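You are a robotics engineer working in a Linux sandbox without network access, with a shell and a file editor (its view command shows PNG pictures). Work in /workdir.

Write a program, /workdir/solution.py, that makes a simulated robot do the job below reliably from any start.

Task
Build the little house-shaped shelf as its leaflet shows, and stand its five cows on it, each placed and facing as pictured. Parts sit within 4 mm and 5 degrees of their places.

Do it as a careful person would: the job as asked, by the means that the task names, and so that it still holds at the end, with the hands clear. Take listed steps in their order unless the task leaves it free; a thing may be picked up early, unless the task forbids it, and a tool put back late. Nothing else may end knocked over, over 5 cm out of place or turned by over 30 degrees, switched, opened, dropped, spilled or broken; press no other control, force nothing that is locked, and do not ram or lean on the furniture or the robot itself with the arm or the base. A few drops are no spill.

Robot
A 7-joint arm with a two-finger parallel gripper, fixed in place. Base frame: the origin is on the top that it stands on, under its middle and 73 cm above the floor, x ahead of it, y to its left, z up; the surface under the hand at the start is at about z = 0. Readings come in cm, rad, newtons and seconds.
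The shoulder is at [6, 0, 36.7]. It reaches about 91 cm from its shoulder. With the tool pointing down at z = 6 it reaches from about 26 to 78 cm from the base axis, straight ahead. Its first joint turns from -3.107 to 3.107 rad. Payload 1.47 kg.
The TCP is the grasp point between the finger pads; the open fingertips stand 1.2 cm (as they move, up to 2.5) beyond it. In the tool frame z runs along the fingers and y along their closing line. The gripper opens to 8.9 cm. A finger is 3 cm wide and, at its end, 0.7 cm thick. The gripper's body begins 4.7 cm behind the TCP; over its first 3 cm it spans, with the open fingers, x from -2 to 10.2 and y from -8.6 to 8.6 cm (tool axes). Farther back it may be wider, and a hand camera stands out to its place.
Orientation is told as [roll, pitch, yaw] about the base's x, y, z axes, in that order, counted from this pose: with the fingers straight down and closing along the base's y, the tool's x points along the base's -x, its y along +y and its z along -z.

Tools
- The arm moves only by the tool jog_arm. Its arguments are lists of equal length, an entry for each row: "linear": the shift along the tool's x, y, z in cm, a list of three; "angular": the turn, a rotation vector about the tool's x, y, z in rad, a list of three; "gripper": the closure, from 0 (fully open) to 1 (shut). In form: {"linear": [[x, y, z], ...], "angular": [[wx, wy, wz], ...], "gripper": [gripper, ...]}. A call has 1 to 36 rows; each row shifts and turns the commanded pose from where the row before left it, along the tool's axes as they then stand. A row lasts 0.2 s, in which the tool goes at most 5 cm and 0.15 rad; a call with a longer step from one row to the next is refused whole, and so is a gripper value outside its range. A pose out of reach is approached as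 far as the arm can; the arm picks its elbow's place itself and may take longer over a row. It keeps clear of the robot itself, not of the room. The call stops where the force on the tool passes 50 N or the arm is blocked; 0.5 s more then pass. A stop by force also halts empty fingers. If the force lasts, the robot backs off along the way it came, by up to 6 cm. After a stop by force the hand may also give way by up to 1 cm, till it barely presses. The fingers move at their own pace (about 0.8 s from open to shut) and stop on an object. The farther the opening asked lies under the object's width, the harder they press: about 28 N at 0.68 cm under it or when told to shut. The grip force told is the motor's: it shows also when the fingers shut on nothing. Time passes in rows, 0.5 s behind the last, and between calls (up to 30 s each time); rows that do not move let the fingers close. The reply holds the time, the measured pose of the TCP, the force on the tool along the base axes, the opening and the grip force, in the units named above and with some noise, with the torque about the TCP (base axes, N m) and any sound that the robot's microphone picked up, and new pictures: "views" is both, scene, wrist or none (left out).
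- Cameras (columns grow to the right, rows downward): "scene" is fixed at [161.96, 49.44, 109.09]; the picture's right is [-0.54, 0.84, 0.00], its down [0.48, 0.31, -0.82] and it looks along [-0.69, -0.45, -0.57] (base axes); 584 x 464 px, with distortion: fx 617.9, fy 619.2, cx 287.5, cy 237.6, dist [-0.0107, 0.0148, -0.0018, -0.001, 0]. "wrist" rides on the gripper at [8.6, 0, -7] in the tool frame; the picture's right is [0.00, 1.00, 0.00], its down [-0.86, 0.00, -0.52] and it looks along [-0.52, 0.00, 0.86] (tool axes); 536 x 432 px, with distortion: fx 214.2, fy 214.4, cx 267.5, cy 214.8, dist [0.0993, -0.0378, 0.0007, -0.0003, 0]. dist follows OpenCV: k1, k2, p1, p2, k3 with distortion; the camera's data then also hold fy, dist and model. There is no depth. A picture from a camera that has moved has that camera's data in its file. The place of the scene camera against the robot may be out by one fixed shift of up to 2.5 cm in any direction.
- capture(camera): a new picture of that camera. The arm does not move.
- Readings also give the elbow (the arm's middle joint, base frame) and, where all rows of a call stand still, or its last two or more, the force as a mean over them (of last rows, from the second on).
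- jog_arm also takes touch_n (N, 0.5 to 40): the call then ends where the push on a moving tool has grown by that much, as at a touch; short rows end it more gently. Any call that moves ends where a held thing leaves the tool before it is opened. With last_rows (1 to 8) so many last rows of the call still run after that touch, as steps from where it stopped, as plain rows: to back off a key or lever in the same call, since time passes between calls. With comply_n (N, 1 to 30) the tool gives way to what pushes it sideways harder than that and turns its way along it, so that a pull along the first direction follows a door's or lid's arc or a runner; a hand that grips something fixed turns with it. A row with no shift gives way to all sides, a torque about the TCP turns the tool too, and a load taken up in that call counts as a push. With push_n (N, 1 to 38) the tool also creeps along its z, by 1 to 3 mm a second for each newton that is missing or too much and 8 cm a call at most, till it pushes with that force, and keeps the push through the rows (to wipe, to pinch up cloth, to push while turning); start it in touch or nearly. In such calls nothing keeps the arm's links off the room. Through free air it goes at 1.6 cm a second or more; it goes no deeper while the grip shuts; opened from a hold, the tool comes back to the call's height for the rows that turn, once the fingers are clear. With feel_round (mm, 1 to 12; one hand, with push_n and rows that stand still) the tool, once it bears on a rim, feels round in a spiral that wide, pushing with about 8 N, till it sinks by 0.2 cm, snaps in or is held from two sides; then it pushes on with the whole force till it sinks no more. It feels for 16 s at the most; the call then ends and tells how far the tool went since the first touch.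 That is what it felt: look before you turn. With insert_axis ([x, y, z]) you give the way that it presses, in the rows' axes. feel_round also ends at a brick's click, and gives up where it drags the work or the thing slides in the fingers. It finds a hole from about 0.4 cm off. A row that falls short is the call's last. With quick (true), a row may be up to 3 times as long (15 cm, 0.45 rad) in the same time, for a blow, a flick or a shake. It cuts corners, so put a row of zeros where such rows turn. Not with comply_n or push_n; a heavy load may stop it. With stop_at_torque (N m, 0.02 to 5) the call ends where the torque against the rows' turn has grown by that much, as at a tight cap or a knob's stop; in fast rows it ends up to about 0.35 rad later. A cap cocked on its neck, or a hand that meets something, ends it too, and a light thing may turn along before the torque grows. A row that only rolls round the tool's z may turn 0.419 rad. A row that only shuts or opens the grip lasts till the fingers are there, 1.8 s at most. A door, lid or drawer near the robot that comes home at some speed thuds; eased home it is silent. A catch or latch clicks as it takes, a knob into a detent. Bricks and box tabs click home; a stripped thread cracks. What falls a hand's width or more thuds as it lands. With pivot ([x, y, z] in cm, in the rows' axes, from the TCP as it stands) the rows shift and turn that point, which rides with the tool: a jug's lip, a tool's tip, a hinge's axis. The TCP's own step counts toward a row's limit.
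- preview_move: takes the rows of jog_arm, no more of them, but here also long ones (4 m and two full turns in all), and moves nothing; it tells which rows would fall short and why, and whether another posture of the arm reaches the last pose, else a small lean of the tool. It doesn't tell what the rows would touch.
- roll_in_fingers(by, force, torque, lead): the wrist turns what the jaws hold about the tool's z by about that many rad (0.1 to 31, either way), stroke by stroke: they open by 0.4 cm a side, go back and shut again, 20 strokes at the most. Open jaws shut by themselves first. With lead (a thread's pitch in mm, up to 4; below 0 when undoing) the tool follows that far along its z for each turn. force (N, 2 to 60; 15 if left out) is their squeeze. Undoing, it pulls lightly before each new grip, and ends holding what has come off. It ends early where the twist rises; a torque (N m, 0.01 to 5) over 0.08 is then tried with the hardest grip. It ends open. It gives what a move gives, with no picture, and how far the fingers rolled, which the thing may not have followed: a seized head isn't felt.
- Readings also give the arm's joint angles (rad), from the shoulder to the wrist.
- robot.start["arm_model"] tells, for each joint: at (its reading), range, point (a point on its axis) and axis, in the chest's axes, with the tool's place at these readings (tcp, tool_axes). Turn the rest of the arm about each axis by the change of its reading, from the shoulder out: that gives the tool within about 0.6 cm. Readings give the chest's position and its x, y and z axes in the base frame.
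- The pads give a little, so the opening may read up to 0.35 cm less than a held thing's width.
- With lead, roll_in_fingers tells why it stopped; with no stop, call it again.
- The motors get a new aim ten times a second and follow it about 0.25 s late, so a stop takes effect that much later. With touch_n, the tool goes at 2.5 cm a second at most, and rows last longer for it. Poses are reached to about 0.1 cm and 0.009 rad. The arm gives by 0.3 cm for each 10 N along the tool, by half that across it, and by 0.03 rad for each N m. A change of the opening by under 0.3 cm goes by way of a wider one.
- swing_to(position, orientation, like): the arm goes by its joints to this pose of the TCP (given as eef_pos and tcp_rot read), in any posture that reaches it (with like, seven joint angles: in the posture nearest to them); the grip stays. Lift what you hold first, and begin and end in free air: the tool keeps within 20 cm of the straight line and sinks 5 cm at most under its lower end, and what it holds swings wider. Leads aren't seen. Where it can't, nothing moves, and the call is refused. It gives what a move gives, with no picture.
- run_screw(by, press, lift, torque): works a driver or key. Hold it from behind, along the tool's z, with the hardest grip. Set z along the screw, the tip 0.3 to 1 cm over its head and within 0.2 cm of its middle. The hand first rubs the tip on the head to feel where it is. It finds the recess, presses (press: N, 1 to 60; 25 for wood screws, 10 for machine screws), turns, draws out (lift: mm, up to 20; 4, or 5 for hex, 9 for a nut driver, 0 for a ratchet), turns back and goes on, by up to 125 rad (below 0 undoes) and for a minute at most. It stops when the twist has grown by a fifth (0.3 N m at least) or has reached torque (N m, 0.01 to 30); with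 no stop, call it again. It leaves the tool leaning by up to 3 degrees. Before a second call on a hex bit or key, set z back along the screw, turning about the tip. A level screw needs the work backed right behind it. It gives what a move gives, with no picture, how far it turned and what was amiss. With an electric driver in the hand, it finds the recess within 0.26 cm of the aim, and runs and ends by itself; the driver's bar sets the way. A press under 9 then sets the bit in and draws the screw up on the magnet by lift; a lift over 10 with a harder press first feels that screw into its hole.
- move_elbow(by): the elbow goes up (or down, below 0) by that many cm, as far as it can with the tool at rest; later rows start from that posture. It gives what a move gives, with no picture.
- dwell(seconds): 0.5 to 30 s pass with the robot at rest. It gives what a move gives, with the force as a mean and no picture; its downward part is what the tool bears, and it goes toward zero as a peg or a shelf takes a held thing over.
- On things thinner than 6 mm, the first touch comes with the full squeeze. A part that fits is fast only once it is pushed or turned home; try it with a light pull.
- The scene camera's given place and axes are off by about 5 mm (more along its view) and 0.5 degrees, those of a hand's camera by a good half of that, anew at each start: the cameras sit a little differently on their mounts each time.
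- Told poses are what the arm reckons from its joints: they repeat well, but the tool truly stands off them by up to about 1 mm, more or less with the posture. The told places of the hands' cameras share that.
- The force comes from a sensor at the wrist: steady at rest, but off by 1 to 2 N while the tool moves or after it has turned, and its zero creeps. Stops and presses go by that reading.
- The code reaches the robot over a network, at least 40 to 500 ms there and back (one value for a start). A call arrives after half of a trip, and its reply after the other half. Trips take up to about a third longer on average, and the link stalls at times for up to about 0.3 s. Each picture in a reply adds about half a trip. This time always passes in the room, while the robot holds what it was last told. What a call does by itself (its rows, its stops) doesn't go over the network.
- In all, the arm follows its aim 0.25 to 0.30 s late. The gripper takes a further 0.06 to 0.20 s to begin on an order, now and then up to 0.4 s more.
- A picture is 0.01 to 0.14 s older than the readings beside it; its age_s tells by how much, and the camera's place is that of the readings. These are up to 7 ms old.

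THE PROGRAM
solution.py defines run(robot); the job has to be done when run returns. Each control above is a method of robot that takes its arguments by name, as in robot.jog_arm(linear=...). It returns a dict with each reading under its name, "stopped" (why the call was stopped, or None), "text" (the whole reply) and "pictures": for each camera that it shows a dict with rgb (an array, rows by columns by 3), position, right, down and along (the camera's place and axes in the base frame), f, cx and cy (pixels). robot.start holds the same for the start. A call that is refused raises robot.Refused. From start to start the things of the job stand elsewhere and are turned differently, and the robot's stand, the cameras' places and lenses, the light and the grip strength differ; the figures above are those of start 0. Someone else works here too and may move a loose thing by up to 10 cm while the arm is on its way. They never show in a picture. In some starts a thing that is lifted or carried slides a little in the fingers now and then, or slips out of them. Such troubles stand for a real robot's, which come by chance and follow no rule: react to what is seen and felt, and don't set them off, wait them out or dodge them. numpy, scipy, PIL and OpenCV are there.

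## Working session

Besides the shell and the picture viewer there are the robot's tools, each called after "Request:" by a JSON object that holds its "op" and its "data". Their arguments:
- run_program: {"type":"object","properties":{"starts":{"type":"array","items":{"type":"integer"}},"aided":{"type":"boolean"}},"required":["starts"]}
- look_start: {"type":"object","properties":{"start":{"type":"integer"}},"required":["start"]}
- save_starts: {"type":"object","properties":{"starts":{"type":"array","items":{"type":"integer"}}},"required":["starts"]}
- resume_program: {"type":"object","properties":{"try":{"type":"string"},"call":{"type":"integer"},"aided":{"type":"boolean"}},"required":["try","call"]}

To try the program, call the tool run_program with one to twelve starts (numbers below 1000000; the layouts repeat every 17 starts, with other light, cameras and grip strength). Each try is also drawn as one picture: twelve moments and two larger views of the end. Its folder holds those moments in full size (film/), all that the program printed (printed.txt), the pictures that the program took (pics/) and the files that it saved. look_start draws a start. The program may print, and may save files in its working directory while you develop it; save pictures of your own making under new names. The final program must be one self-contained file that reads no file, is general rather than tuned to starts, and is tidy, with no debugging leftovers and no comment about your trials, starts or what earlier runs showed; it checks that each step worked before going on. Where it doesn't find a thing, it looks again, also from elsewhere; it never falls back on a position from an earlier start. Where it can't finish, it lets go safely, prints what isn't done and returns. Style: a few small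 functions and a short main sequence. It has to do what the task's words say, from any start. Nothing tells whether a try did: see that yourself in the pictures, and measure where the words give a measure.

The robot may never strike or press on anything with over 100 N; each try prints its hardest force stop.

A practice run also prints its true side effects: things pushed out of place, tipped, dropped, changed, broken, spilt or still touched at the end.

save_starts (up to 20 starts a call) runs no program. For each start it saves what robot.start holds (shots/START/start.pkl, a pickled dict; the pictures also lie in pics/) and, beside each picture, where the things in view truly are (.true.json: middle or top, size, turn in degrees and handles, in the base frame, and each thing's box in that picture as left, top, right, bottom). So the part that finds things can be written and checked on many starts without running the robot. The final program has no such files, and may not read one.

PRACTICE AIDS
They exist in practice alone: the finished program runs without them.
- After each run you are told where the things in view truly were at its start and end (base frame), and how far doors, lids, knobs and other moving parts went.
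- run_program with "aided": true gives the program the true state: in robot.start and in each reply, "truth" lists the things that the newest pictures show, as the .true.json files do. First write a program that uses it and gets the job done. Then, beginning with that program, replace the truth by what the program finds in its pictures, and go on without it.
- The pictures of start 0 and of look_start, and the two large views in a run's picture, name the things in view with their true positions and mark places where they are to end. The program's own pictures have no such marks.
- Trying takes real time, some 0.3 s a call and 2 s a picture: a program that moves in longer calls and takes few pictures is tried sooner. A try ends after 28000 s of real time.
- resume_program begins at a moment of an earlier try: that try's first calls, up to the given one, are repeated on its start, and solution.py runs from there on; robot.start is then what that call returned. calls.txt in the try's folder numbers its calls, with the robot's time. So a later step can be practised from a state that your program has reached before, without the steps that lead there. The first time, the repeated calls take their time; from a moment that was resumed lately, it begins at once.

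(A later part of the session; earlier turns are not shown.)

```bash
cd /workdir && ls && wc -l src/* && cat src/a_geom.py src/b_arm.py
```

```text
dev
mk.sh
pics
runs
shots
solution.py
src
start0
v
  243 src/a_geom.py
  104 src/b_arm.py
  237 src/c_vis.py
  235 src/d_bench.py
   99 src/d_plan.py
  198 src/e_skill.py
 1116 total
"""Builds the house-shaped cow shelf in the order of its leaflet.

Parts are found by fitting their shapes to the hand camera's pictures. Lengths are in cm and
poses are 4 x 4 matrices. In the plinth's frame x is to the right, y to the back and z up.
"""
from collections import namedtuple
from contextlib import suppress
from functools import cache, cached_property
from itertools import compress, product

import cv2
import numpy as np
from numpy.linalg import inv, norm
from scipy.ndimage import gaussian_filter, map_coordinates, maximum_filter1d
from scipy.optimize import least_squares
from scipy.spatial import ConvexHull, cKDTree
from scipy.spatial.transform import Rotation


class Setback(Exception):
    """A step did not go as planned."""


class Astray(Setback):
    """A part is not where it should be, but likely near the given place."""

    def __init__(self, part, place):
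        super().__init__(f"the {part.kind.name} is not where it should be")
        self.part, self.place = part, place


# ---------------------------------------------------------------- geometry

def pose(x=0, y=0, z=0, yaw=0, pitch=0, roll=0):
    return screw([x, y, z, *Rotation.from_euler("ZYX", [yaw, pitch, roll], degrees=True).as_rotvec()])


def screw(six):
    """The pose made of a shift and a rotation vector."""
    result = np.eye(4)
    result[:3, 3], result[:3, :3] = six[:3], Rotation.from_rotvec(six[3:6]).as_matrix()
    return result


def offset(a, b):
    """The shift and the rotation vector that lead from pose a to pose b, in a's axes."""
    step = inv(a) @ b
    return step[..., :3, 3], Rotation.from_matrix(step[..., :3, :3]).as_rotvec()


def near(a, b, cm, degrees):
    shift, turn = offset(a, b)
    return norm(shift) < cm and norm(turn) < np.radians(degrees)


def up(height, place):
    return pose(z=height) @ place


def apply(poses, points):
    return np.asarray(points) @ poses[..., :3, :3].swapaxes(-1, -2) + poses[..., None, :3, 3]


def box(xs, ys, zs):
    return list(product(xs, ys, zs))


def both(value):
    return -value, value


def prism(half_width, *profile):
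    return [(x, y, z) for x, z in profile for y in both(half_width)]


def capsule(*spheres):
    rays = np.array([ray for ray in product(range(-2, 3), repeat=3) if 2 in np.abs(ray)])
    return np.vstack([middle + radius * rays / norm(rays, axis=1)[:, None] for *middle, radius in spheres])


def mirrored(solids, signs):
    return solids + [np.multiply(solid, signs) for solid in solids]


def skin(solids, spacing):
    """Points all over the surface of some convex solids."""
    points = []
    for hull in map(ConvexHull, solids):
        for corners in hull.points[hull.simplices]:
            n = int(norm(np.ptp(corners, axis=0)) / spacing) + 1
            i, j = np.triu_indices(n + 1)
            points.append(np.c_[i, j - i, n - j] @ corners / n)
    points = np.vstack([*solids, *points])
    return points[np.unique(np.round(points / spacing), axis=0, return_index=True)[1]]


# ---------------------------------------------------------------- the hand and the kit

DOWN = pose(pitch=180)
OVER = pose(roll=180)
ROBOT_STAND = [box(both(14), (-10.5, 24), (9, 10)), box((-13, -8), (17.5, 22.5), (99, 100))]


def fingertip(opening):
    """How far the fingers reach beyond the TCP."""
    return np.sqrt(5.7 ** 2 - (opening / 2 - 0.83) ** 2) - 3.2


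def hand_solids(opening):
    y, z = opening / 2, fingertip(opening)
    finger = [box(both(1.55), (y, y + 0.7), (z - 4.2, z - 0.2)) + box(both(1.35), (y, y + 0.7), [z]),
              box(both(0.8), (y, y + 1.5), (z - 4.7, z - 1.05)),
              box(both(1.45), (y + 0.65, y + 1.6), (z - 5.3, z - 4.2)) + box(both(1.9), (0.8, 1.8), [-7.9]),
              box(both(1), [y + 1.8], [z - 4.6]) + box(both(1), (1, 5.3), [-10])
              + box(both(1), [5.55 + 0.76 * y], (-3.55 - 0.76 * y, -4.5 - 0.76 * y))]
    body = [box(both(2.2), both(3.8), [-4.7]) + box(both(3.75), both(4), [-15.5]),
            box(both(4), both(4), (-29, -15.5)), box((-5.6, -3), both(2), (-12.4, -8.65))]
    camera = [prism(1.25, (8, -8.2), (10.2, -7), (11.3, -8.9), (9.2, -10.2)),
              prism(0.5, (3.3, -12.6), (8.4, -9.1), (9, -9.9), (3.9, -13.4))]
    return mirrored(finger, (1, -1, 1)) + body + camera


@cache
def hand_skin(opening):
    return skin(hand_solids(opening), 0.5)


class Grasp:
    """The tool's pose in a part's frame, and the part's width between the pads."""

    def __init__(self, tool, width):
        self.tool, self.width = tool, width


def grasps(width, spots, leans, rolls=(0,), frame=np.eye(4), turns=(0, 180)):
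    """Ways to pinch a part along its y, the best first.

    The pads' lowest corner lies at a spot (x, z). The hand leans toward +x and rolls toward -y.
    At turn 0 the camera is on the side of -x.
    """
    return [Grasp(frame @ pose(roll=roll) @ pose(x, 0, z, pitch=lean)
                  @ pose(-1.55 * np.sign(lean), 0, fingertip(width), yaw=turn) @ DOWN, width)
            for turn, (x, z), lean, roll in product(turns, spots, leans, rolls)]


class Kind:
    """A sort of part: its shape, how it may rest, the grasps to mount it and those to shift it."""

    def __init__(self, name, colours, solids, rests, firm=(), rough=(), cuts=()):
        self.name, self.colours, self.solids, self.rests = name, colours, solids, rests
        self.is_cow = name.endswith("cow")
        self.firm, self.rough, self.cuts = list(firm), list(rough), cuts

    @cached_property
    def skin(self):
        return skin(self.solids, 0.25)

    @cached_property
    def probes(self):
        return np.random.default_rng(0).choice(self.skin, 120, replace=False)

    @cached_property
    def faces(self):
        return [ConvexHull(solid).equations for solid in self.solids]


def cow(colour, **patches):
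    head = 1.39, 0, 1.39, 0.89
    legs = [capsule((hoof, 0.56, -1.95, 0.47), (hip, 0.43, -0.57, 0.6)) for hoof, hip in ((-1.64, -1.75), (0.89, 0.58))]
    solids = [capsule((-1.52, 0, -0.08, 1.03), (0.48, 0, -0.06, 0.96)), capsule((0.5, 0, 0.1, 0.7), head),
              capsule(head, (2.15, 0, 1.03, 0.54)), capsule(*[(1.4, y, 1.82, 0.15) for y in both(1.23)])]
    nose_to_rump = [grasp for turn in both(90)
                    for grasp in grasps(5.3, [(1.27, -1.95)], [45], frame=pose(0.1, 0, 0.5, pitch=-12) @ pose(yaw=turn))]
    return Kind(colour + " cow", {"pink": 0.3, **patches, colour: 1}, solids + mirrored(legs, (1, -1, 1)),
                [pose(z=2.39), pose(z=1.05, roll=90), pose(z=1.05, roll=-90)],
                grasps(2, [(-0.15, -0.95)], (18, 24, 12), (0, 13, -13, 17, -17)),
                grasps(2, [(-1.8, -1.4)], (-20, -40), (0, 15, -15)) + nose_to_rump)


PLINTH = Kind("plinth", {"green": 1}, [box(both(11), both(4.7), (0, 2.2))], [pose()],
              cuts=[box((x - 0.54, x + 0.54), (-2.54, 1.54), [2.2]) for x in both(8.8)]
              + [box((x - 1.84, x + 1.84), (2.61, 3.29), [2.2]) for x in (-5.2, 0, 5.2)])
SIDE = Kind("side board", {"green": 1},
            [box((-7.2, 6.6), both(2.8), (-0.7, 0.1)), box((-7.2, -0.85), both(2.8), both(0.7)),
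             box((0.23, 6.6), both(2.8), both(0.7)),
             box((-8.68, -7.2), both(2), both(0.5)) + box([-8.8], both(1.88), both(0.38)),
             box((6.6, 8.5), both(1.1), both(0.5)) + box([8.8], both(0.8), both(0.2))],
            [pose(z=z, roll=roll) for roll in (0, 180) for z in (0.7, 1.7)],
            [grasp for frame in (pose(), OVER)
             for grasp in grasps(5.6, [(2, -0.62), (5.3, -0.62)], (45, 55, 35, 25), frame=frame, turns=[0])],
            grasps(5.6, [(-3, -0.55), (3, -0.55)], (0, 30, -30)) + grasps(5.6, [(-3, -0.4), (-6, -0.4)], [0], both(15))
            + grasps(4, [(-9, -0.4)], [0], both(20)) + grasps(2.2, [(8.4, -0.45)], [0], both(28)),
            cuts=[box((-0.85, 0.23), both(2.8), [0.7])])
SLAT = Kind("slat", {"slat": 1, "black": 0.1, "white": 0.1}, [box((-8.8, 7.2), both(1.8), both(0.3)) + box([8.8], [0], both(0.3))],
            [pose(z=0.3), pose(z=1.3)],
            grasps(3.6, [(1.8, -0.7), (5.7, -0.7)], (45, 35, 55, 62), turns=[0]), grasps(3.6, [(0, -0.22)], (0, 30, -30)))
SHELF = Kind("shelf board", {"green": 1},
             [box(both(8.65), both(2.55), both(0.5)) + box(both(8.4), both(2.82), both(0.35))], [pose(z=0.5)],
             grasps(5.6, [(0, -0.4), (3.8, -0.4), (-3.8, -0.4)], (0, 12, -12, 25, -25)),
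             grasps(5.6, [(6.5, -0.4), (-6.5, -0.4)], (0, 30, -30)))
TOP = Kind("top board", {"green": 1}, [box(both(10.4), both(2.8), both(0.5))], [pose(z=0.5)],
           grasps(5.6, [(2.6, -0.45), (-2.6, -0.45)], (42, -42)) + grasps(5.6, [(9, -0.4), (-9, -0.4)], [0]),
           grasps(5.6, [(0, -0.4), (7, -0.4), (-7, -0.4)], (0, 30, -30))
           + [grasp for x in both(10.26) for grasp in grasps(1, [(0, -0.35)], both(42), frame=pose(x, yaw=90))])
ROOF = Kind("roof", {"roof": 1},
            mirrored([prism(2.8, (0, 11.2), (0, 10), (11.5, 0.25), (12.1, 0.95)), box((7.5, 10.4), both(2.8), (0, 1.2))], (-1, 1, 1)),
            [pose(), pose(0, 5.6, 2.8, roll=90)],
            grasps(5.6, [(0, 8.2)], (0, 20, -20, 40, -40)),
            grasps(5.6, [(6, 3.5), (-6, 3.5)], (0, 30, -30))
            + [grasp for x, slope in ((4.5, -139.7), (-4.5, -40.3))
               for grasp in grasps(0.92, [(0, -0.2)], (45, 55, 35), frame=pose(x, 0, 6.8, pitch=slope, roll=-90))])
BLACK, PINK, BROWN, WHITE, YELLOW = cow("black"), cow("pink"), cow("brown", white=0.4), cow("white", black=0.4), cow("yellow")
LEAFLET = Kind("leaflet", {"white": 1, "slat": 0.5}, [prism(21, (-9.65, 0), (3.85, 26.5), (4, 26.4), (-9.4, 0))], [pose()])
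WALL = [box((12, 16), both(60), (59, 60))]

Fit = namedtuple("Fit", "lead_in axes depth stride room")
Step = namedtuple("Step", "kind homes fit")


def step(kind, fit, x, y, z, yaws, pitch=0):
    """A part's place on the plinth, in each of the turns that look alike."""
    return Step(kind, [pose(x, y, z, yaw, pitch) for yaw in yaws], fit)


# How a part goes in: from the lead-in point, against the z of the axes, and so deep. The stride is
# how far apart two tries at the opening are, and room is what the hand needs around it.
MORTISE = Fit((0, 0, 4.5), pose(), 1.6, 0.1, 0.25)
SLOT = Fit((0, 1, 3), pose(), 1.6, 0.04, 0.1)
GROOVES = Fit((0, 0, 8), pose(roll=90), 5.6, 0.1, 1)
TENONS = Fit((0, 0, 3.5), pose(), 2.2, 0.15, 0.1)
TENON_ENDS = Fit((0, 0, 2.5), pose(), 1.2, 0.15, 0.25)
STANDING = Fit((0, 0, 1.5), pose(), 0, 0, 0.25)

STEPS = [step(SIDE, MORTISE, -8.8, -0.5, 9.4, [180], -90), step(SIDE, MORTISE, 8.8, -0.5, 9.4, [0], -90),
         step(BLACK, STANDING, -4, -0.5, 4.59, [0]), step(PINK, STANDING, 4, -0.5, 4.59, [180]),
         step(SHELF, GROOVES, 0, -0.5, 9.1, [0, 180]),
         *[step(SLAT, SLOT, x, 2.95, 9.4, [90, -90], -90) for x in (-5.2, 5.2, 0)],
         step(BROWN, STANDING, -4, -0.5, 11.95, [0]), step(WHITE, STANDING, 4, -0.5, 11.95, [180]),
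         step(TOP, TENONS, 0, -0.5, 16.5, [0, 180]),
         step(YELLOW, STANDING, 0, -0.5, 19.39, [0]),
         step(ROOF, TENON_ENDS, 0, -0.5, 17, [0, 180])]


# ---------------------------------------------------------------- the arm

class Arm:
    """The robot's kinematics and its plain moves."""

    def __init__(self, robot):
        self.robot, self.reply, self.closure = robot, robot.start, 0.0
        self.model = {key: np.array(robot.start["arm_model"][key], float) for key in ("at", "range", "axis", "point")}
        self.model["axis"] /= norm(self.model["axis"], axis=1)[:, None]
        self.model["point"] += robot.start["chest position"]
        self.first = self.aim = self.tool

    @property
    def tool(self):
        return pose(*self.reply["eef_pos"], *np.degrees(self.reply["tcp_rot"])[::-1]) @ DOWN

    @property
    def joints(self):
        return np.array(self.reply["joint angles"])

    @property
    def opening(self):
        return round(self.reply["width"], 1)

    def forward(self, postures):
        """The tool's poses, and the joints' axes and places, for some postures."""
        moved, axes, points = np.tile(np.eye(4), (len(postures), 1, 1)), [], []
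        for axis, point, angles in zip(self.model["axis"], self.model["point"], (postures - self.model["at"]).T):
            axes.append(moved[:, :3, :3] @ axis)
            points.append(apply(moved, [point])[:, 0])
            moved[:, :3, :3] = moved[:, :3, :3] @ Rotation.from_rotvec(np.outer(angles, axis)).as_matrix()
            moved[:, :3, 3] = points[-1] - moved[:, :3, :3] @ point
        return moved @ self.first, np.stack(axes, 1), np.stack(points, 1)

    def solve(self, goals, seed=None):
        """Postures for some poses of the tool, near the seed or elbow-up, and which of them get there with ease."""
        goals = np.array(goals)
        low, high = self.model["range"].T + [[0.15], [-0.15]]
        low[1:4], high[2] = (-0.9, -0.9, 0.55), 0.9
        postures, keenness = np.tile([0, 0.3, 0, 1.6, 0, 1.2, 0], (len(goals), 1)), np.array([1, 1, 0.4, 1, 0.7, 1, 1])
        wrist = apply(goals, [(0, 0, -24)])[:, 0] - self.model["point"][0]
        postures[:, 0] = np.arctan2(wrist[:, 1], wrist[:, 0])
        if seed is not None:
            postures[:] = seed
        for turn in range(36):
            tools, axes, points = self.forward(postures)
            miss = np.c_[(goals - tools)[:, :3, 3] / 30, Rotation.from_matrix((goals @ inv(tools))[:, :3, :3]).as_rotvec()]
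            if seed is None and turn in (0, 1, 2, 18):
                postures[:, 6] = (postures[:, 6] + (miss[:, 3:] * axes[:, 6]).sum(axis=1) + np.pi) % (2 * np.pi) - np.pi
                continue
            ease = np.where((postures == low) | (postures == high), 0.05, keenness)
            slopes = np.dstack([np.cross(axes, tools[:, None, :3, 3] - points) / 30, axes]) * ease[..., None]
            change = (slopes @ np.linalg.solve(slopes.swapaxes(1, 2) @ slopes + 0.002 * np.eye(6), miss[..., None]))[..., 0] * ease
            postures += change / np.maximum(1, abs(change).max(axis=1) / 0.3)[:, None]
            bounded = 6 if seed is None and turn < 18 else 7
            postures[:, :bounded] = np.clip(postures, low, high)[:, :bounded]
        return postures, abs(miss).max(axis=1) < 0.003

    def note(self, reply, aim):
        self.reply = reply
        self.aim = self.tool if reply["stopped"] else aim
        if "left the tool" in (reply["stopped"] or ""):
            raise Setback("the part slipped out of the fingers")

    def rows(self, poses, **options):
        """Goes through the poses, one a row. Returns why it stopped early, or None."""
        for first in range(0, len(poses), 36):
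            batch = np.array([self.aim, *poses[first:first + 36]])
            shifts, turns = offset(batch[:-1], batch[1:])
            self.note(self.robot.jog_arm(linear=shifts.tolist(), angular=turns.tolist(),
                                         gripper=[self.closure] * len(shifts), **options), batch[-1])
            if self.reply["stopped"]:
                break
        return self.reply["stopped"]

    def swing(self, start, end):
        """Goes by the joints from one posture to another, in stages that keep it on that path."""
        stages = np.linspace(start, end, int(abs(end - start).max() / 1.2) + 2)
        for before, posture in zip(stages, stages[1:]):
            path = self.forward(np.linspace(before, posture, 30))[0]
            angles = Rotation.from_matrix((path[-1] @ inv(DOWN))[:3, :3]).as_euler("xyz")
            try:
                self.note(self.robot.swing_to(position=path[-1, :3, 3].tolist(), orientation=angles.tolist(), like=posture.tolist()), path[-1])
            except self.robot.Refused:
                self.rows(path)
            if self.reply["stopped"]:
                raise Setback(self.reply["stopped"])

    def go(self, goal, pace=1.5, **options):
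        """Goes straight to the goal through what should be free air."""
        if not near(self.aim, goal, 0.01, 0.05) and self.line(goal, pace, **options):
            raise Setback(self.reply["stopped"])

    def line(self, goal, pace=1.5, **options):
        """Goes straight to the goal at pace cm a row. Returns why it stopped early, or None."""
        six = np.r_[offset(self.aim, goal)]
        n = int(max(norm(six[:3]) / pace, norm(six[3:]) / 0.05)) + 1
        return self.rows([self.aim @ screw(six * (i + 1) / n) for i in range(n)], **options)

    def open(self, width):
        self.closure = float(np.clip(1 - width / 8.88, 0, 1))
        self.rows([self.aim] * 4)
```

```bash
cd /workdir && cat src/c_vis.py src/d_bench.py
```

```text
# ---------------------------------------------------------------- seeing

# Log red/green, log green/blue and log brightness, each less that of the table's wood.
PALETTE = [("wood", 0, 0, 0), ("wood", 0.06, 0.09, -0.6), ("green", -0.55, -0.07, -0.2), ("green", -0.42, -0.03, -1.2),
           ("slat", -0.29, -0.35, 0), ("roof", 0.65, -0.48, -1.2), ("black", -0.08, -0.15, -1),
           ("white", -0.15, -0.23, 0.3), ("pink", 0.11, -0.23, 0), ("brown", 0.23, 0.03, -0.55),
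           ("yellow", 0.06, 0.42, 0), ("blue", -0.45, -1, -1)]
COLOUR_SCALE = np.array([[8, 12, 0], [21, -14, 0], [0, 0, 2.5]])
FAR = 200


def sample(image, pixels):
    """The image's values at fractional pixels; 0 outside."""
    at = np.float32(pixels).reshape(-1, pixels.shape[-2], 2)
    return cv2.remap(image, at, None, cv2.INTER_LINEAR).reshape(pixels.shape[:-1] + image.shape[2:])


class View:
    """A picture whose pixels are labelled by colour. The array mount corrects the camera's told place."""

    def __init__(self, picture, mount):
        self.picture, self.mount, self.told = picture, mount, np.eye(4)
        self.told[:3] = np.transpose([picture[key] for key in ("right", "down", "along", "position")])
        self.rgb = cv2.GaussianBlur(np.float32(picture["rgb"]), (0, 0), 0.7)
        tone = np.log(self.rgb + 4) @ np.float32([[1, 0, 0], [-1, 1, 1], [0, -1, 0]])
        woody = ((tone > (0.1, 0.15, 3.8)) & (tone < (0.55, 0.7, 6))).all(axis=2)
        tone = (tone - np.median(tone[woody] if woody.any() else [(0.22, 0.3, 4.9)], axis=0)) @ COLOUR_SCALE.T
        self.label = cKDTree([COLOUR_SCALE @ entry[1:] for entry in PALETTE]).query(tone)[1]
        self.robot = np.zeros(self.label.shape, bool)

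    def local(self, points):
        return apply(inv(self.told @ screw(self.mount)), points)

    def project(self, points):
        x, y, z = np.moveaxis(self.local(points), -1, 0)
        z = np.maximum(z, np.hypot(x, y) / 1.7)
        x, y, (k1, k2, p1, p2, _) = x / z, y / z, self.picture["dist"]
        r = x * x + y * y
        gain = 1 + k1 * r + k2 * r * r + 2 * p1 * y + 2 * p2 * x
        return np.stack([(x * gain + p2 * r) * self.picture["f"] + self.picture["cx"],
                         (y * gain + p1 * r) * self.picture["fy"] + self.picture["cy"]], axis=-1)

    def coloured(self, colours):
        return np.float32([colours.get(entry[0], 0) for entry in PALETTE])[self.label]

    def silhouette(self, solids, place, rim=0):
        mask = np.zeros(self.label.shape, np.uint8)
        for solid in solids:
            corners = apply(place, solid)
            if len(corners) < 20:
                corners = np.linspace(corners[:, None], corners, 5).reshape(-1, 3)
            corners = corners[self.local(corners)[:, 2] > 0.5]
            if len(corners):
                cv2.fillConvexPoly(mask, cv2.convexHull(np.int32(self.project(corners) * 16)), 1, shift=4)
        return cv2.dilate(mask, None, iterations=rim) > 0

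    @cached_property
    def rays(self):
        lens = np.array([[self.picture["f"], 0, self.picture["cx"]], [0, self.picture["fy"], self.picture["cy"]], [0, 0, 1]])
        pixels = np.float32(np.dstack(np.indices(self.label.shape)[::-1]))
        rays = cv2.undistortPoints(pixels.reshape(-1, 1, 2), lens, np.array(self.picture["dist"], float))
        return np.dstack([rays.reshape(pixels.shape), np.ones(self.label.shape)])

    def depths(self, kind, place):
        """How far ahead a part is at each pixel."""
        depths = np.full(self.label.shape, FAR, np.float32)
        for solid, faces in zip(kind.solids, kind.faces):
            mask, faces = self.silhouette([solid], place, 1), faces @ inv(place) @ self.told @ screw(self.mount)
            depths[mask] = np.minimum(depths[mask], (faces[:, 3] / np.maximum(-self.rays[mask] @ faces[:, :3].T, 0.01)).max(axis=1))
        return depths

    def tally(self, kind, points, limit):
        """For each point: how much it shows of a part's colour, and whether it is in sight."""
        pixels = self.project(points)
        seen = sample(limit, pixels) > np.maximum(self.local(points)[..., 2] - 0.3, 1)
        return np.array([sample(self.coloured(kind.colours), pixels) * seen, seen])

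    def outline(self, solids, place):
        """Points on the outline of some solids, in their frame, and the outward normals in the picture."""
        points, ahead = [], []
        for solid in solids:
            rays = self.local(apply(place, solid))
            ring = np.array(solid)[cv2.convexHull(np.float32(rays[:, :2] / np.maximum(rays[:, 2:], 0.1)), returnPoints=False)[:, 0]]
            ring = np.vstack([ring, ring[:1]])
            way = np.r_[0, np.cumsum(norm(np.diff(ring, axis=0), axis=1))]
            for into, lead in ((points, 0), (ahead, 0.01)):
                into.extend(np.transpose([np.interp(np.arange(0.15, way[-1] - 0.02, 0.3) + lead, way, axis) for axis in ring.T]))
        pixels = self.project(apply(place, points))
        normals = (self.project(apply(place, ahead)) - pixels)[:, ::-1] * (1, -1)
        normals /= norm(normals, axis=1)[:, None] + 1e-9
        outer = sample(np.float32(self.silhouette(solids, place)), pixels + 2 * normals) < 0.3
        return np.array(points)[outer], normals[outer]

    def edges(self, kind, place, limit, span):
        """Points of a part's outline and cuts that are in plain view, with the edges found within span pixels of them."""
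        rings = [self.outline(solids, place) for solids in [kind.solids] + [[cut] for cut in kind.cuts]
                 if solids is kind.solids or (inv(place) @ self.told)[2, 3] > 4]
        points, normals = map(np.vstack, zip(*rings))
        on_cut = np.arange(len(points)) >= len(rings[0][0])
        across = self.project(apply(place, points))[:, None] + np.arange(-span - 2, span + 2.1, 0.25)[:, None] * normals[:, None]
        clear = sample(limit, across) > np.maximum(self.local(apply(place, points))[:, 2:] - 0.6, 1)
        seen = clear[:, 4 * span:-4 * span].all(axis=1)
        own, rgb = sample(np.float32(self.coloured(kind.colours) > 0), across) * clear, sample(self.rgb, across)
        rise, inner, outer, close = rgb[:, 4:] - rgb[:, :-4], own[:, :-16], own[:, 16:], span < 4
        slope = np.where(on_cut[:, None], rise[..., 1], norm(rise, axis=2))
        slope, crest = slope[:, 6:-6], (slope == maximum_filter1d(slope, 7))[:, 6:-6]
        appeal = slope * crest * np.where(on_cut[:, None], outer * close, np.maximum(inner - outer > 0.4, 0.4 * inner * close))
        peak = appeal.argmax(axis=1)[:, None]
        weight = np.maximum(slope - 0.7 * np.take_along_axis(slope, peak, 1), 1e-9) * (abs(np.arange(slope.shape[1]) - peak) < 5)
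        found = (weight[..., None] * across[:, 8:-8]).sum(axis=1) / weight.sum(axis=1)[:, None]
        found[appeal.max(axis=1) < 2] = np.nan
        return Edges(points[seen], normals[seen], found[seen], on_cut[seen], seen.mean())


Edges = namedtuple("Edges", "points normals found on_cut in_view")
Match = namedtuple("Match", "place quality in_view cuts")
RESTING, FREE = (3, 3, 0.03, 0.001, 0.001, 0.5), (1, 1, 1, 0.3, 0.3, 0.3)


def refine(kind, guess, sights, play=RESTING, axes=None, spans=(6, 4, 2, 2), calibrate=False):
    """Fits a part's edges to some sights: pairs of a view and how far it sees at each pixel.

    play is how far the part may plausibly be off along and about the given axes.
    """
    axes, mount = pose(*guess[:3, 3]) if axes is None else axes, sights[0][0].mount
    scale = np.r_[play, [0.3] * 3, [0.01] * 3][:12 if calibrate else 6]
    state = np.r_[np.zeros(6), mount][:len(scale)] / scale

    def misses(state):
        if calibrate:
            mount[:] = (state * scale)[6:]
        place = axes @ screw(state * scale) @ inv(axes) @ guess
        return place, np.concatenate([((view.project(apply(place, some.points)) - some.found) * some.normals).sum(axis=1)
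                                      for (view, _), some in zip(sights, edges)])

    def residuals(state):
        place, miss = misses(state)
        miss = np.nan_to_num(miss) / (0.25 * span)
        return np.r_[np.sign(miss) * np.sqrt(np.log1p(miss ** 2)) * 0.4, state]

    place = guess
    for span in spans:
        edges = [view.edges(kind, place, limit, span) for view, limit in sights]
        state = least_squares(residuals, state, method="lm", xtol=1e-4, ftol=1e-4).x
        place, miss = misses(state)
    met, on_cut = abs(miss) < 1.3, np.concatenate([some.on_cut for some in edges])
    coloured, seen = sum(view.tally(kind, apply(place, kind.probes), limit).sum(axis=1) for view, limit in sights)
    quality = agreement(np.vstack([some.normals for some in edges])[~on_cut], met[~on_cut])
    return Match(place, quality * min(1, 2 * coloured / (seen + 1)), max(some.in_view for some in edges),
                 (met[on_cut] - 0.25).sum() / (on_cut.sum() + 5))


def agreement(normals, met):
    """The share of the outline that met an edge, with most weight on the direction in which it is least."""
    share, slack = met.sum() / (len(met) + 3), 6 * np.eye(2)
    return np.linalg.eigvals(inv(normals.T @ normals + slack) @ (normals[met].T @ normals[met] + share * slack)).real.min()


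def colour_share(kind, points, sights):
    """For each point, the share of the sights in which it has the part's colour."""
    coloured, seen = sum(view.tally(kind, points, limit) for view, limit in sights)
    return (coloured + 0.06) / (seen + 0.3)


def resting_guesses(kind, rest, sights, middle, radius):
    """The poses on the table around a point that best explain where the part's colour is in the pictures."""
    body = apply(rest, kind.skin)
    cell = max(0.5, abs(body).max() / 22)
    size = int(radius / cell) + 30
    ground = np.moveaxis(np.mgrid[-size:size, -size:size] * cell, 0, -1) + middle[:2]
    cells = np.array([np.dstack([ground, np.full(ground.shape[:2], z)]) for z in np.arange(0, body[:, 2].max() + cell, cell)])
    share = colour_share(kind, cells, sights)
    i, j = np.nonzero((share.max(axis=0) > 0.5) & (norm(ground - middle[:2], axis=2) < radius))
    probes = np.random.default_rng(0).uniform(-28, 28, (20000, 2))
    gap, nearest = cKDTree(body[:, :2] / cell).query(probes, distance_upper_bound=3)

    def mean_share(chosen, yaw):
        x, y, z = np.int32(np.round(apply(pose(yaw=yaw), np.c_[probes[chosen], body[nearest[chosen], 2] / cell][:100]))).T
        return share[z, i[:, None] + x, j[:, None] + y].mean(axis=1)

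    yaws, spots = np.arange(0, 360, 5), ground[i, j]
    score = np.array([mean_share(gap < 0.3, yaw) * (1 - mean_share(abs(gap - 2) < 0.8, yaw)) ** 2 for yaw in yaws])
    for _ in range(6 if len(spots) else 0):
        turn, spot = np.unravel_index(score.argmax(), score.shape)
        yield pose(*spots[spot], 0, yaws[turn]) @ rest
        score[np.ix_(np.cos(np.radians(yaws - yaws[turn])) > 0.6, norm(spots - spots[spot], axis=1) < 6 * cell)] = 0


def free_guesses(kind, sights, middle, radius):
    """Poses at any height and tilt in which the part fills the space that has its colour, found by random climbing."""
    random, cell, size = np.random.default_rng(0), 0.4, norm(kind.probes, axis=1).mean()
    corner, n = np.r_[middle[:2] - radius, -2 * cell], int(2 * radius / cell)
    share = colour_share(kind, np.moveaxis(np.mgrid[:n, :n, :72], 0, -1) * cell + corner, sights) ** 3
    share[..., :2] = 0
    fields = [gaussian_filter(share, blur) - 0.7 * gaussian_filter(share, 6) for blur in (2, 0.7)]
    odds = np.maximum(fields[0], 1e-3).ravel() ** 3
    shifts = np.transpose(np.unravel_index(random.choice(odds.size, 400, p=odds / odds.sum()), share.shape)) * cell
    turns, body = Rotation.random(400, random).as_matrix(), kind.probes - kind.probes.mean(axis=0)
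    for field, strides in zip(fields, (np.linspace(0.4 * size, 0.4, 50), np.linspace(0.5, 0.1, 70))):
        scores = np.full(400, -1.0)
        for stride in strides:
            new_shifts = shifts + random.normal(0, stride / 2, (400, 3))
            new_turns = turns @ Rotation.from_rotvec(random.normal(0, stride / 2, (400, 3)) / (body.var(axis=0).sum() - body.var(axis=0)) ** 0.5).as_matrix()
            new_scores = map_coordinates(field, (new_turns @ body.T + new_shifts[..., None]).swapaxes(0, 1) / cell, order=1).mean(axis=1)
            better = new_scores > scores
            shifts[better], turns[better], scores[better] = new_shifts[better], new_turns[better], new_scores[better]
    for _ in range(10):
        i = scores.argmax()
        yield screw([*shifts[i] + corner, *Rotation.from_matrix(turns[i]).as_rotvec()]) @ pose(*-kind.probes.mean(axis=0))
        scores[(norm(shifts - shifts[i], axis=1) < 2) & (norm(turns - turns[i], axis=(1, 2)) < 0.8)] = -1


def merit(match):
    return match.quality * min(1, 1.5 * match.in_view) + 0.4 * match.cuts


def best(matches):
    return max(matches, default=Match(None, 0, 0, 0), key=merit)


def track(kind, place, sights, play, axes, leaps, spans):
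    """Fits a part where it was, unless it fits clearly better after one of the leaps, which are given in the axes."""
    match = refine(kind, place, sights, play, axes, spans)
    other = best(refine(kind, axes @ leap @ inv(axes) @ place, sights, play, axes) for leap in leaps if match.quality < 0.85)
    return other if other.quality > match.quality + 0.12 else match


def search(kind, sights, middle, radius):
    """The best match for a part that rests within radius of a point."""
    return best(refine(kind, guess, sights) for rest in kind.rests for guess in resting_guesses(kind, rest, sights, middle, radius))


def search_freely(kind, sights, middle, radius):
    """The best match for a part that may lie on other things or lean on them."""
    return best(refine(kind, guess, sights, FREE) for guess in free_guesses(kind, sights, middle, radius))


# ---------------------------------------------------------------- the work table

CELL = 0.2
SURE = 0.45


class Part:
    """A thing on the table. Once it is mounted, home is its pose on the plinth."""

    def __init__(self, kind):
        self.kind, self.place, self.home = kind, None, None

    @property
    def points(self):
        return apply(self.place, self.kind.skin)


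def cells(points):
    return tuple(np.moveaxis(np.clip(np.int32(points[..., :2] / CELL + 600), 0, 1199), -1, 0))


def height_map(points, margin):
    """How high some points stand over each cell of the table, widened and raised by the margin."""
    heights = np.zeros((1200, 1200), np.float32)
    np.maximum.at(heights, cells(points), np.float32(points[:, 2] + margin))
    return cv2.dilate(heights, cv2.getStructuringElement(cv2.MORPH_ELLIPSE, (2 * round(margin / CELL) + 1,) * 2))


def above(heights, poses, body):
    """For each pose, whether all of the body's points stay above the height map."""
    return np.array([(points[:, 2] > heights[cells(points)]).all() for points in (apply(place, body) for place in poses)], bool)


class Bench:
    """Keeps track of where the parts are, and moves the hand among them."""

    def __init__(self, robot):
        self.arm, self.mount = Arm(robot), np.zeros(6)
        self.parts = [Part(kind) for kind in (PLINTH, LEAFLET, ROOF, TOP, SHELF, SIDE, SIDE, SLAT, SLAT, SLAT,
                                              YELLOW, PINK, BROWN, WHITE, BLACK)]
        self.plinth, self.leaflet = self.parts[:2]
        self.fixtures, self.racks, self.bare = skin(ROBOT_STAND, 0.4), [], None
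        self.held, self.in_hand = None, None

    def others(self, *left_out):
        return [part for part in self.parts if part.place is not None and part not in (self.held, *left_out)]

    def house(self):
        return [part for part in self.parts if part.home is not None]

    def loose(self):
        return [part for part in self.others(self.plinth, self.leaflet) if part.home is None]

    def move(self, part, place):
        part.place = place
        for member in self.house() if part is self.plinth else ():
            member.place = place @ member.home

    def heights(self, margin, left_out=()):
        return height_map(np.vstack([self.fixtures] + [part.points for part in self.others(*left_out)]), margin)

    def can_reach(self, tools, opening, heights):
        """Which poses of the tool are clear of everything and in reach, also from a little above."""
        good = above(heights, tools, hand_skin(opening))
        for lift in (0, 5):
            if good.any():
                good[good] = self.arm.solve(up(lift, np.array(tools)[good]))[1]
        return good

    def travel_over(self, goal, opening=None):
        """Goes up and across to above the goal, no higher than the things in between demand."""
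        arm, heights = self.arm, np.maximum(self.heights(2), 1.5)
        body = np.vstack([hand_skin(arm.opening), hand_skin(opening or arm.opening)])[::3]
        if self.held:
            body = np.vstack([body, apply(self.in_hand, self.held.kind.skin[::5])])
        lifts = np.array([pose(z=z) for z in range(40)])
        rise, fall = arm.solve(lifts @ arm.aim, arm.joints)[0], arm.solve(lifts @ goal, arm.solve([goal])[0][0])[0]
        for level in range(0, 56, 2):
            i, j = np.int32(np.clip([level - arm.aim[2, 3], level - goal[2, 3]], 0, 39))
            path = arm.forward(np.linspace(rise[i], fall[j], 60))[0]
            if above(heights, path, body).all():
                arm.go(path[0] if i else arm.aim, 2.5)
                if opening:
                    arm.open(opening)
                return arm.swing(rise[i], fall[j])
        raise Setback("there is no free way for the hand")

    def travel(self, goal, opening=None):
        self.travel_over(goal, opening)
        self.arm.go(goal, 2.5)

    def view(self):
        arm = self.arm
        arm.rows([arm.aim], views="wrist")
        view = View(arm.reply["pictures"]["wrist"], self.mount)
        view.robot = view.silhouette(hand_solids(arm.opening)[:8], arm.tool, 4) | view.silhouette(ROBOT_STAND[:1], pose(), 2)
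        view.robot[355:] = True
        return view

    def look_from(self, tools):
        """A picture from the first of these poses of the tool that the hand gets to."""
        for tool in compress(tools, self.can_reach(tools, self.arm.opening, self.heights(2.6))):
            with suppress(Setback):
                self.travel(tool)
                return self.view()
        raise Setback("there is no place to look from")

    def look_at(self, point, distance, bearing=0, leans=(20, 0, 35)):
        """A picture of a point from about that far. At bearing 0 the camera is on the hand's outer side."""
        return self.look_from([pose(*point, outward(point) + 180 + bearing + turn, lean) @ pose(z=distance + back) @ DOWN
                               for back, turn, lean in product((0, 8, 20, 35), (0, 30, -30, 70, -70), leans)])

    def look_down_on(self, home):
        """A picture of a place in the house from above, with the hand in front of the house."""
        return self.look_from([self.plinth.place @ pose(0, -4, home[2, 3] + height, yaw, lean) @ pose(8.6, 0, -7) @ DOWN
                               for height, yaw, lean in product((15, 20, 27), (-90, -60, -120, -20, -160), (0, 20, -10))])

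    def sights(self, views, *parts):
        """Pairs each view with how far it sees past the other parts. It sees nothing where they have the same colour."""
        result = []
        for view in views:
            limit = np.float32(~view.robot) * FAR
            for other in set(self.parts) - set(parts):
                if other.place is not None:
                    depths = view.depths(other.kind, self.arm.tool @ self.in_hand if other is self.held else other.place)
                    limit = np.minimum(limit, depths * (depths == FAR) if other.kind.colours == parts[0].kind.colours else depths)
            result.append((view, limit))
        return result

    def find(self, part, views, middle, radius):
        """Searches the views for a part; notes its place and tells whether it is there."""
        sights = self.sights(views, part)
        match = search(part.kind, sights, middle, radius)
        if part.place is not None and merit(unmoved := refine(part.kind, part.place, sights)) > merit(match) - 0.05:
            match = unmoved
        if match.quality > SURE and match.in_view > 0.3:
            self.move(part, match.place)
            return True
        return False

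    def check(self, part, views, place, play=RESTING):
        """Fits a part that should be close to the given place."""
        return refine(part.kind, place, self.sights(views, part), play)

    def follow_plinth(self, views):
        """The house slides easily, so each picture of it updates its place."""
        plinth, frame = self.plinth, [part for part in self.house() if part.kind.colours == PLINTH.colours]
        solids = PLINTH.solids + [apply(part.home, solid) for part in frame for solid in part.kind.solids]
        match = track(Kind("house", PLINTH.colours, solids, [], cuts=PLINTH.cuts[min(len(frame), 2):]), plinth.place,
                      self.sights(views, plinth, *frame), (0.1, 0.1, 0.001, 0.001, 0.001, 0.01), plinth.place,
                      [pose(x, y) for x, y in product((-1.2, 0, 1.2), repeat=2)], (4, 2, 2))
        if match.quality > SURE:
            self.move(plinth, match.place)
        elif match.in_view > 0.15:
            raise Astray(plinth, plinth.place)

    def sits(self, part, home, view, tolerance):
        """Measures where a part that was let go has come to rest, and counts it as mounted if that is its home."""
        self.follow_plinth(view)
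        match = self.check(part, view, self.plinth.place @ home, play=(0.3, 0.3, 0.1, 0.02, 0.02, 0.1))
        if match.quality < SURE:
            raise Astray(part, part.place)
        part.place = match.place
        if near(self.plinth.place @ home, match.place, tolerance, 12 * tolerance):
            part.place, part.home = self.plinth.place @ home, home
        return part.home is not None

    def notice_changes(self, view):
        """Follows the loose parts near the hand that the view shows to have moved."""
        for part in self.loose():
            if near(part.place, self.arm.tool, 25, 181):
                match = self.check(part, view, part.place)
                if match.quality < SURE / 2 and match.in_view > 0.5:
                    self.find(part, [view], part.place[:3, 3], 12)

    def seek(self, part, middle):
        """Looks for a part close up, first at the given point and then farther and farther from it."""
        ring = [apply(pose(*middle[:2], yaw=yaw), [(reach, 0, 1)])[0] for reach in (16, 36) for yaw in range(0, 360, 1440 // reach)]
        looks, views = [((*middle[:2], 1), 15, bearing) for bearing in (0, 100, -100)], []
        for point, distance, bearing in looks + [(point, 24, 0) for point in ring if 22 < norm(point) < 88]:
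            views.append(self.look_at(point, distance, bearing))
            if self.find(part, views[-3:], np.array(point), distance):
                return
        raise Setback(f"the {part.kind.name} is nowhere to be seen")


def outward(point):
    """The direction, in degrees, from the shoulder to a point."""
    return np.degrees(np.arctan2(point[1], point[0] - 6))


def overview(bench):
    """Pictures from high above the place where the fixed camera shows green parts, and that place."""
    arm, views = bench.arm, []
    scene = View(arm.robot.start["pictures"]["scene"], np.zeros(6))
    ground = np.array(box(range(-85, 86), range(-85, 86), [1]))
    green = ground[(sample(scene.coloured(PLINTH.colours), scene.project(ground)) > 0.9) & (norm(ground, axis=1) < 85)]
    middle = np.median(green, axis=0) if len(green) > 50 else arm.tool[:3, 3]
    arm.go(up(41 - arm.aim[2, 3], arm.aim), 3)
    for turn in (-50, -20, 10, 40):
        bench.travel(pose(6, yaw=outward(middle) + turn) @ pose(42, 0, 41, 180, 26) @ DOWN)
        views.append(bench.view())
    return views, middle


def bare_table(bench, views):
    """Points of the table, between the robot and the kit's outermost parts, where no foreign thing lies."""
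    frame = bench.leaflet.place
    kit = apply(inv(frame), np.vstack([part.points for part in bench.loose()]))
    front = min(kit[:, 0].min(), inv(frame)[0, 3])
    points = apply(frame, box(np.arange(front, kit[:, 0].max()), np.arange(kit[:, 1].min(), kit[:, 1].max()), [0]))
    foreign = Kind("foreign thing", {"roof": 1, "blue": 1, "black": 1, "green": 1}, [], [])
    return points[colour_share(foreign, points, bench.sights(views, Part(foreign))) < 0.5, :2]


def survey(bench):
    """Finds the plinth, calibrates the hand camera on it, and finds everything else."""
    (views, middle), plinth, leaflet = overview(bench), bench.plinth, bench.leaflet
    leaflet.place = search(LEAFLET, bench.sights(views, leaflet), middle, 50).place
    if leaflet.place is None:
        raise Setback("the leaflet is nowhere to be seen")
    bench.fixtures = np.vstack([bench.fixtures, apply(leaflet.place, skin(WALL, 0.5))])
    if not bench.find(plinth, views, middle, 50):
        bench.seek(plinth, middle)
    for bearing, distance, lean in ((-100, 18, 35), (-20, 14, 0), (50, 14, 30), (130, 18, 5)):
        views.append(bench.look_at(plinth.place[:3, 3], distance, bearing, (lean, 15)))
    sights = bench.sights(views, plinth)
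    plinth.place = refine(PLINTH, plinth.place, sights, calibrate=True).place
    plinth.place = best(refine(PLINTH, plinth.place @ pose(yaw=yaw), sights) for yaw in (0, 180)).place
    for part in [part for part in bench.parts[2:] if not bench.find(part, views, plinth.place[:3, 3], 60)]:
        bench.seek(part, plinth.place[:3, 3])
    bench.racks = [(part.kind, part.place) for part in bench.parts if part.kind in (SIDE, SLAT)]
    bench.bare = cKDTree(bare_table(bench, views[:4]))
```

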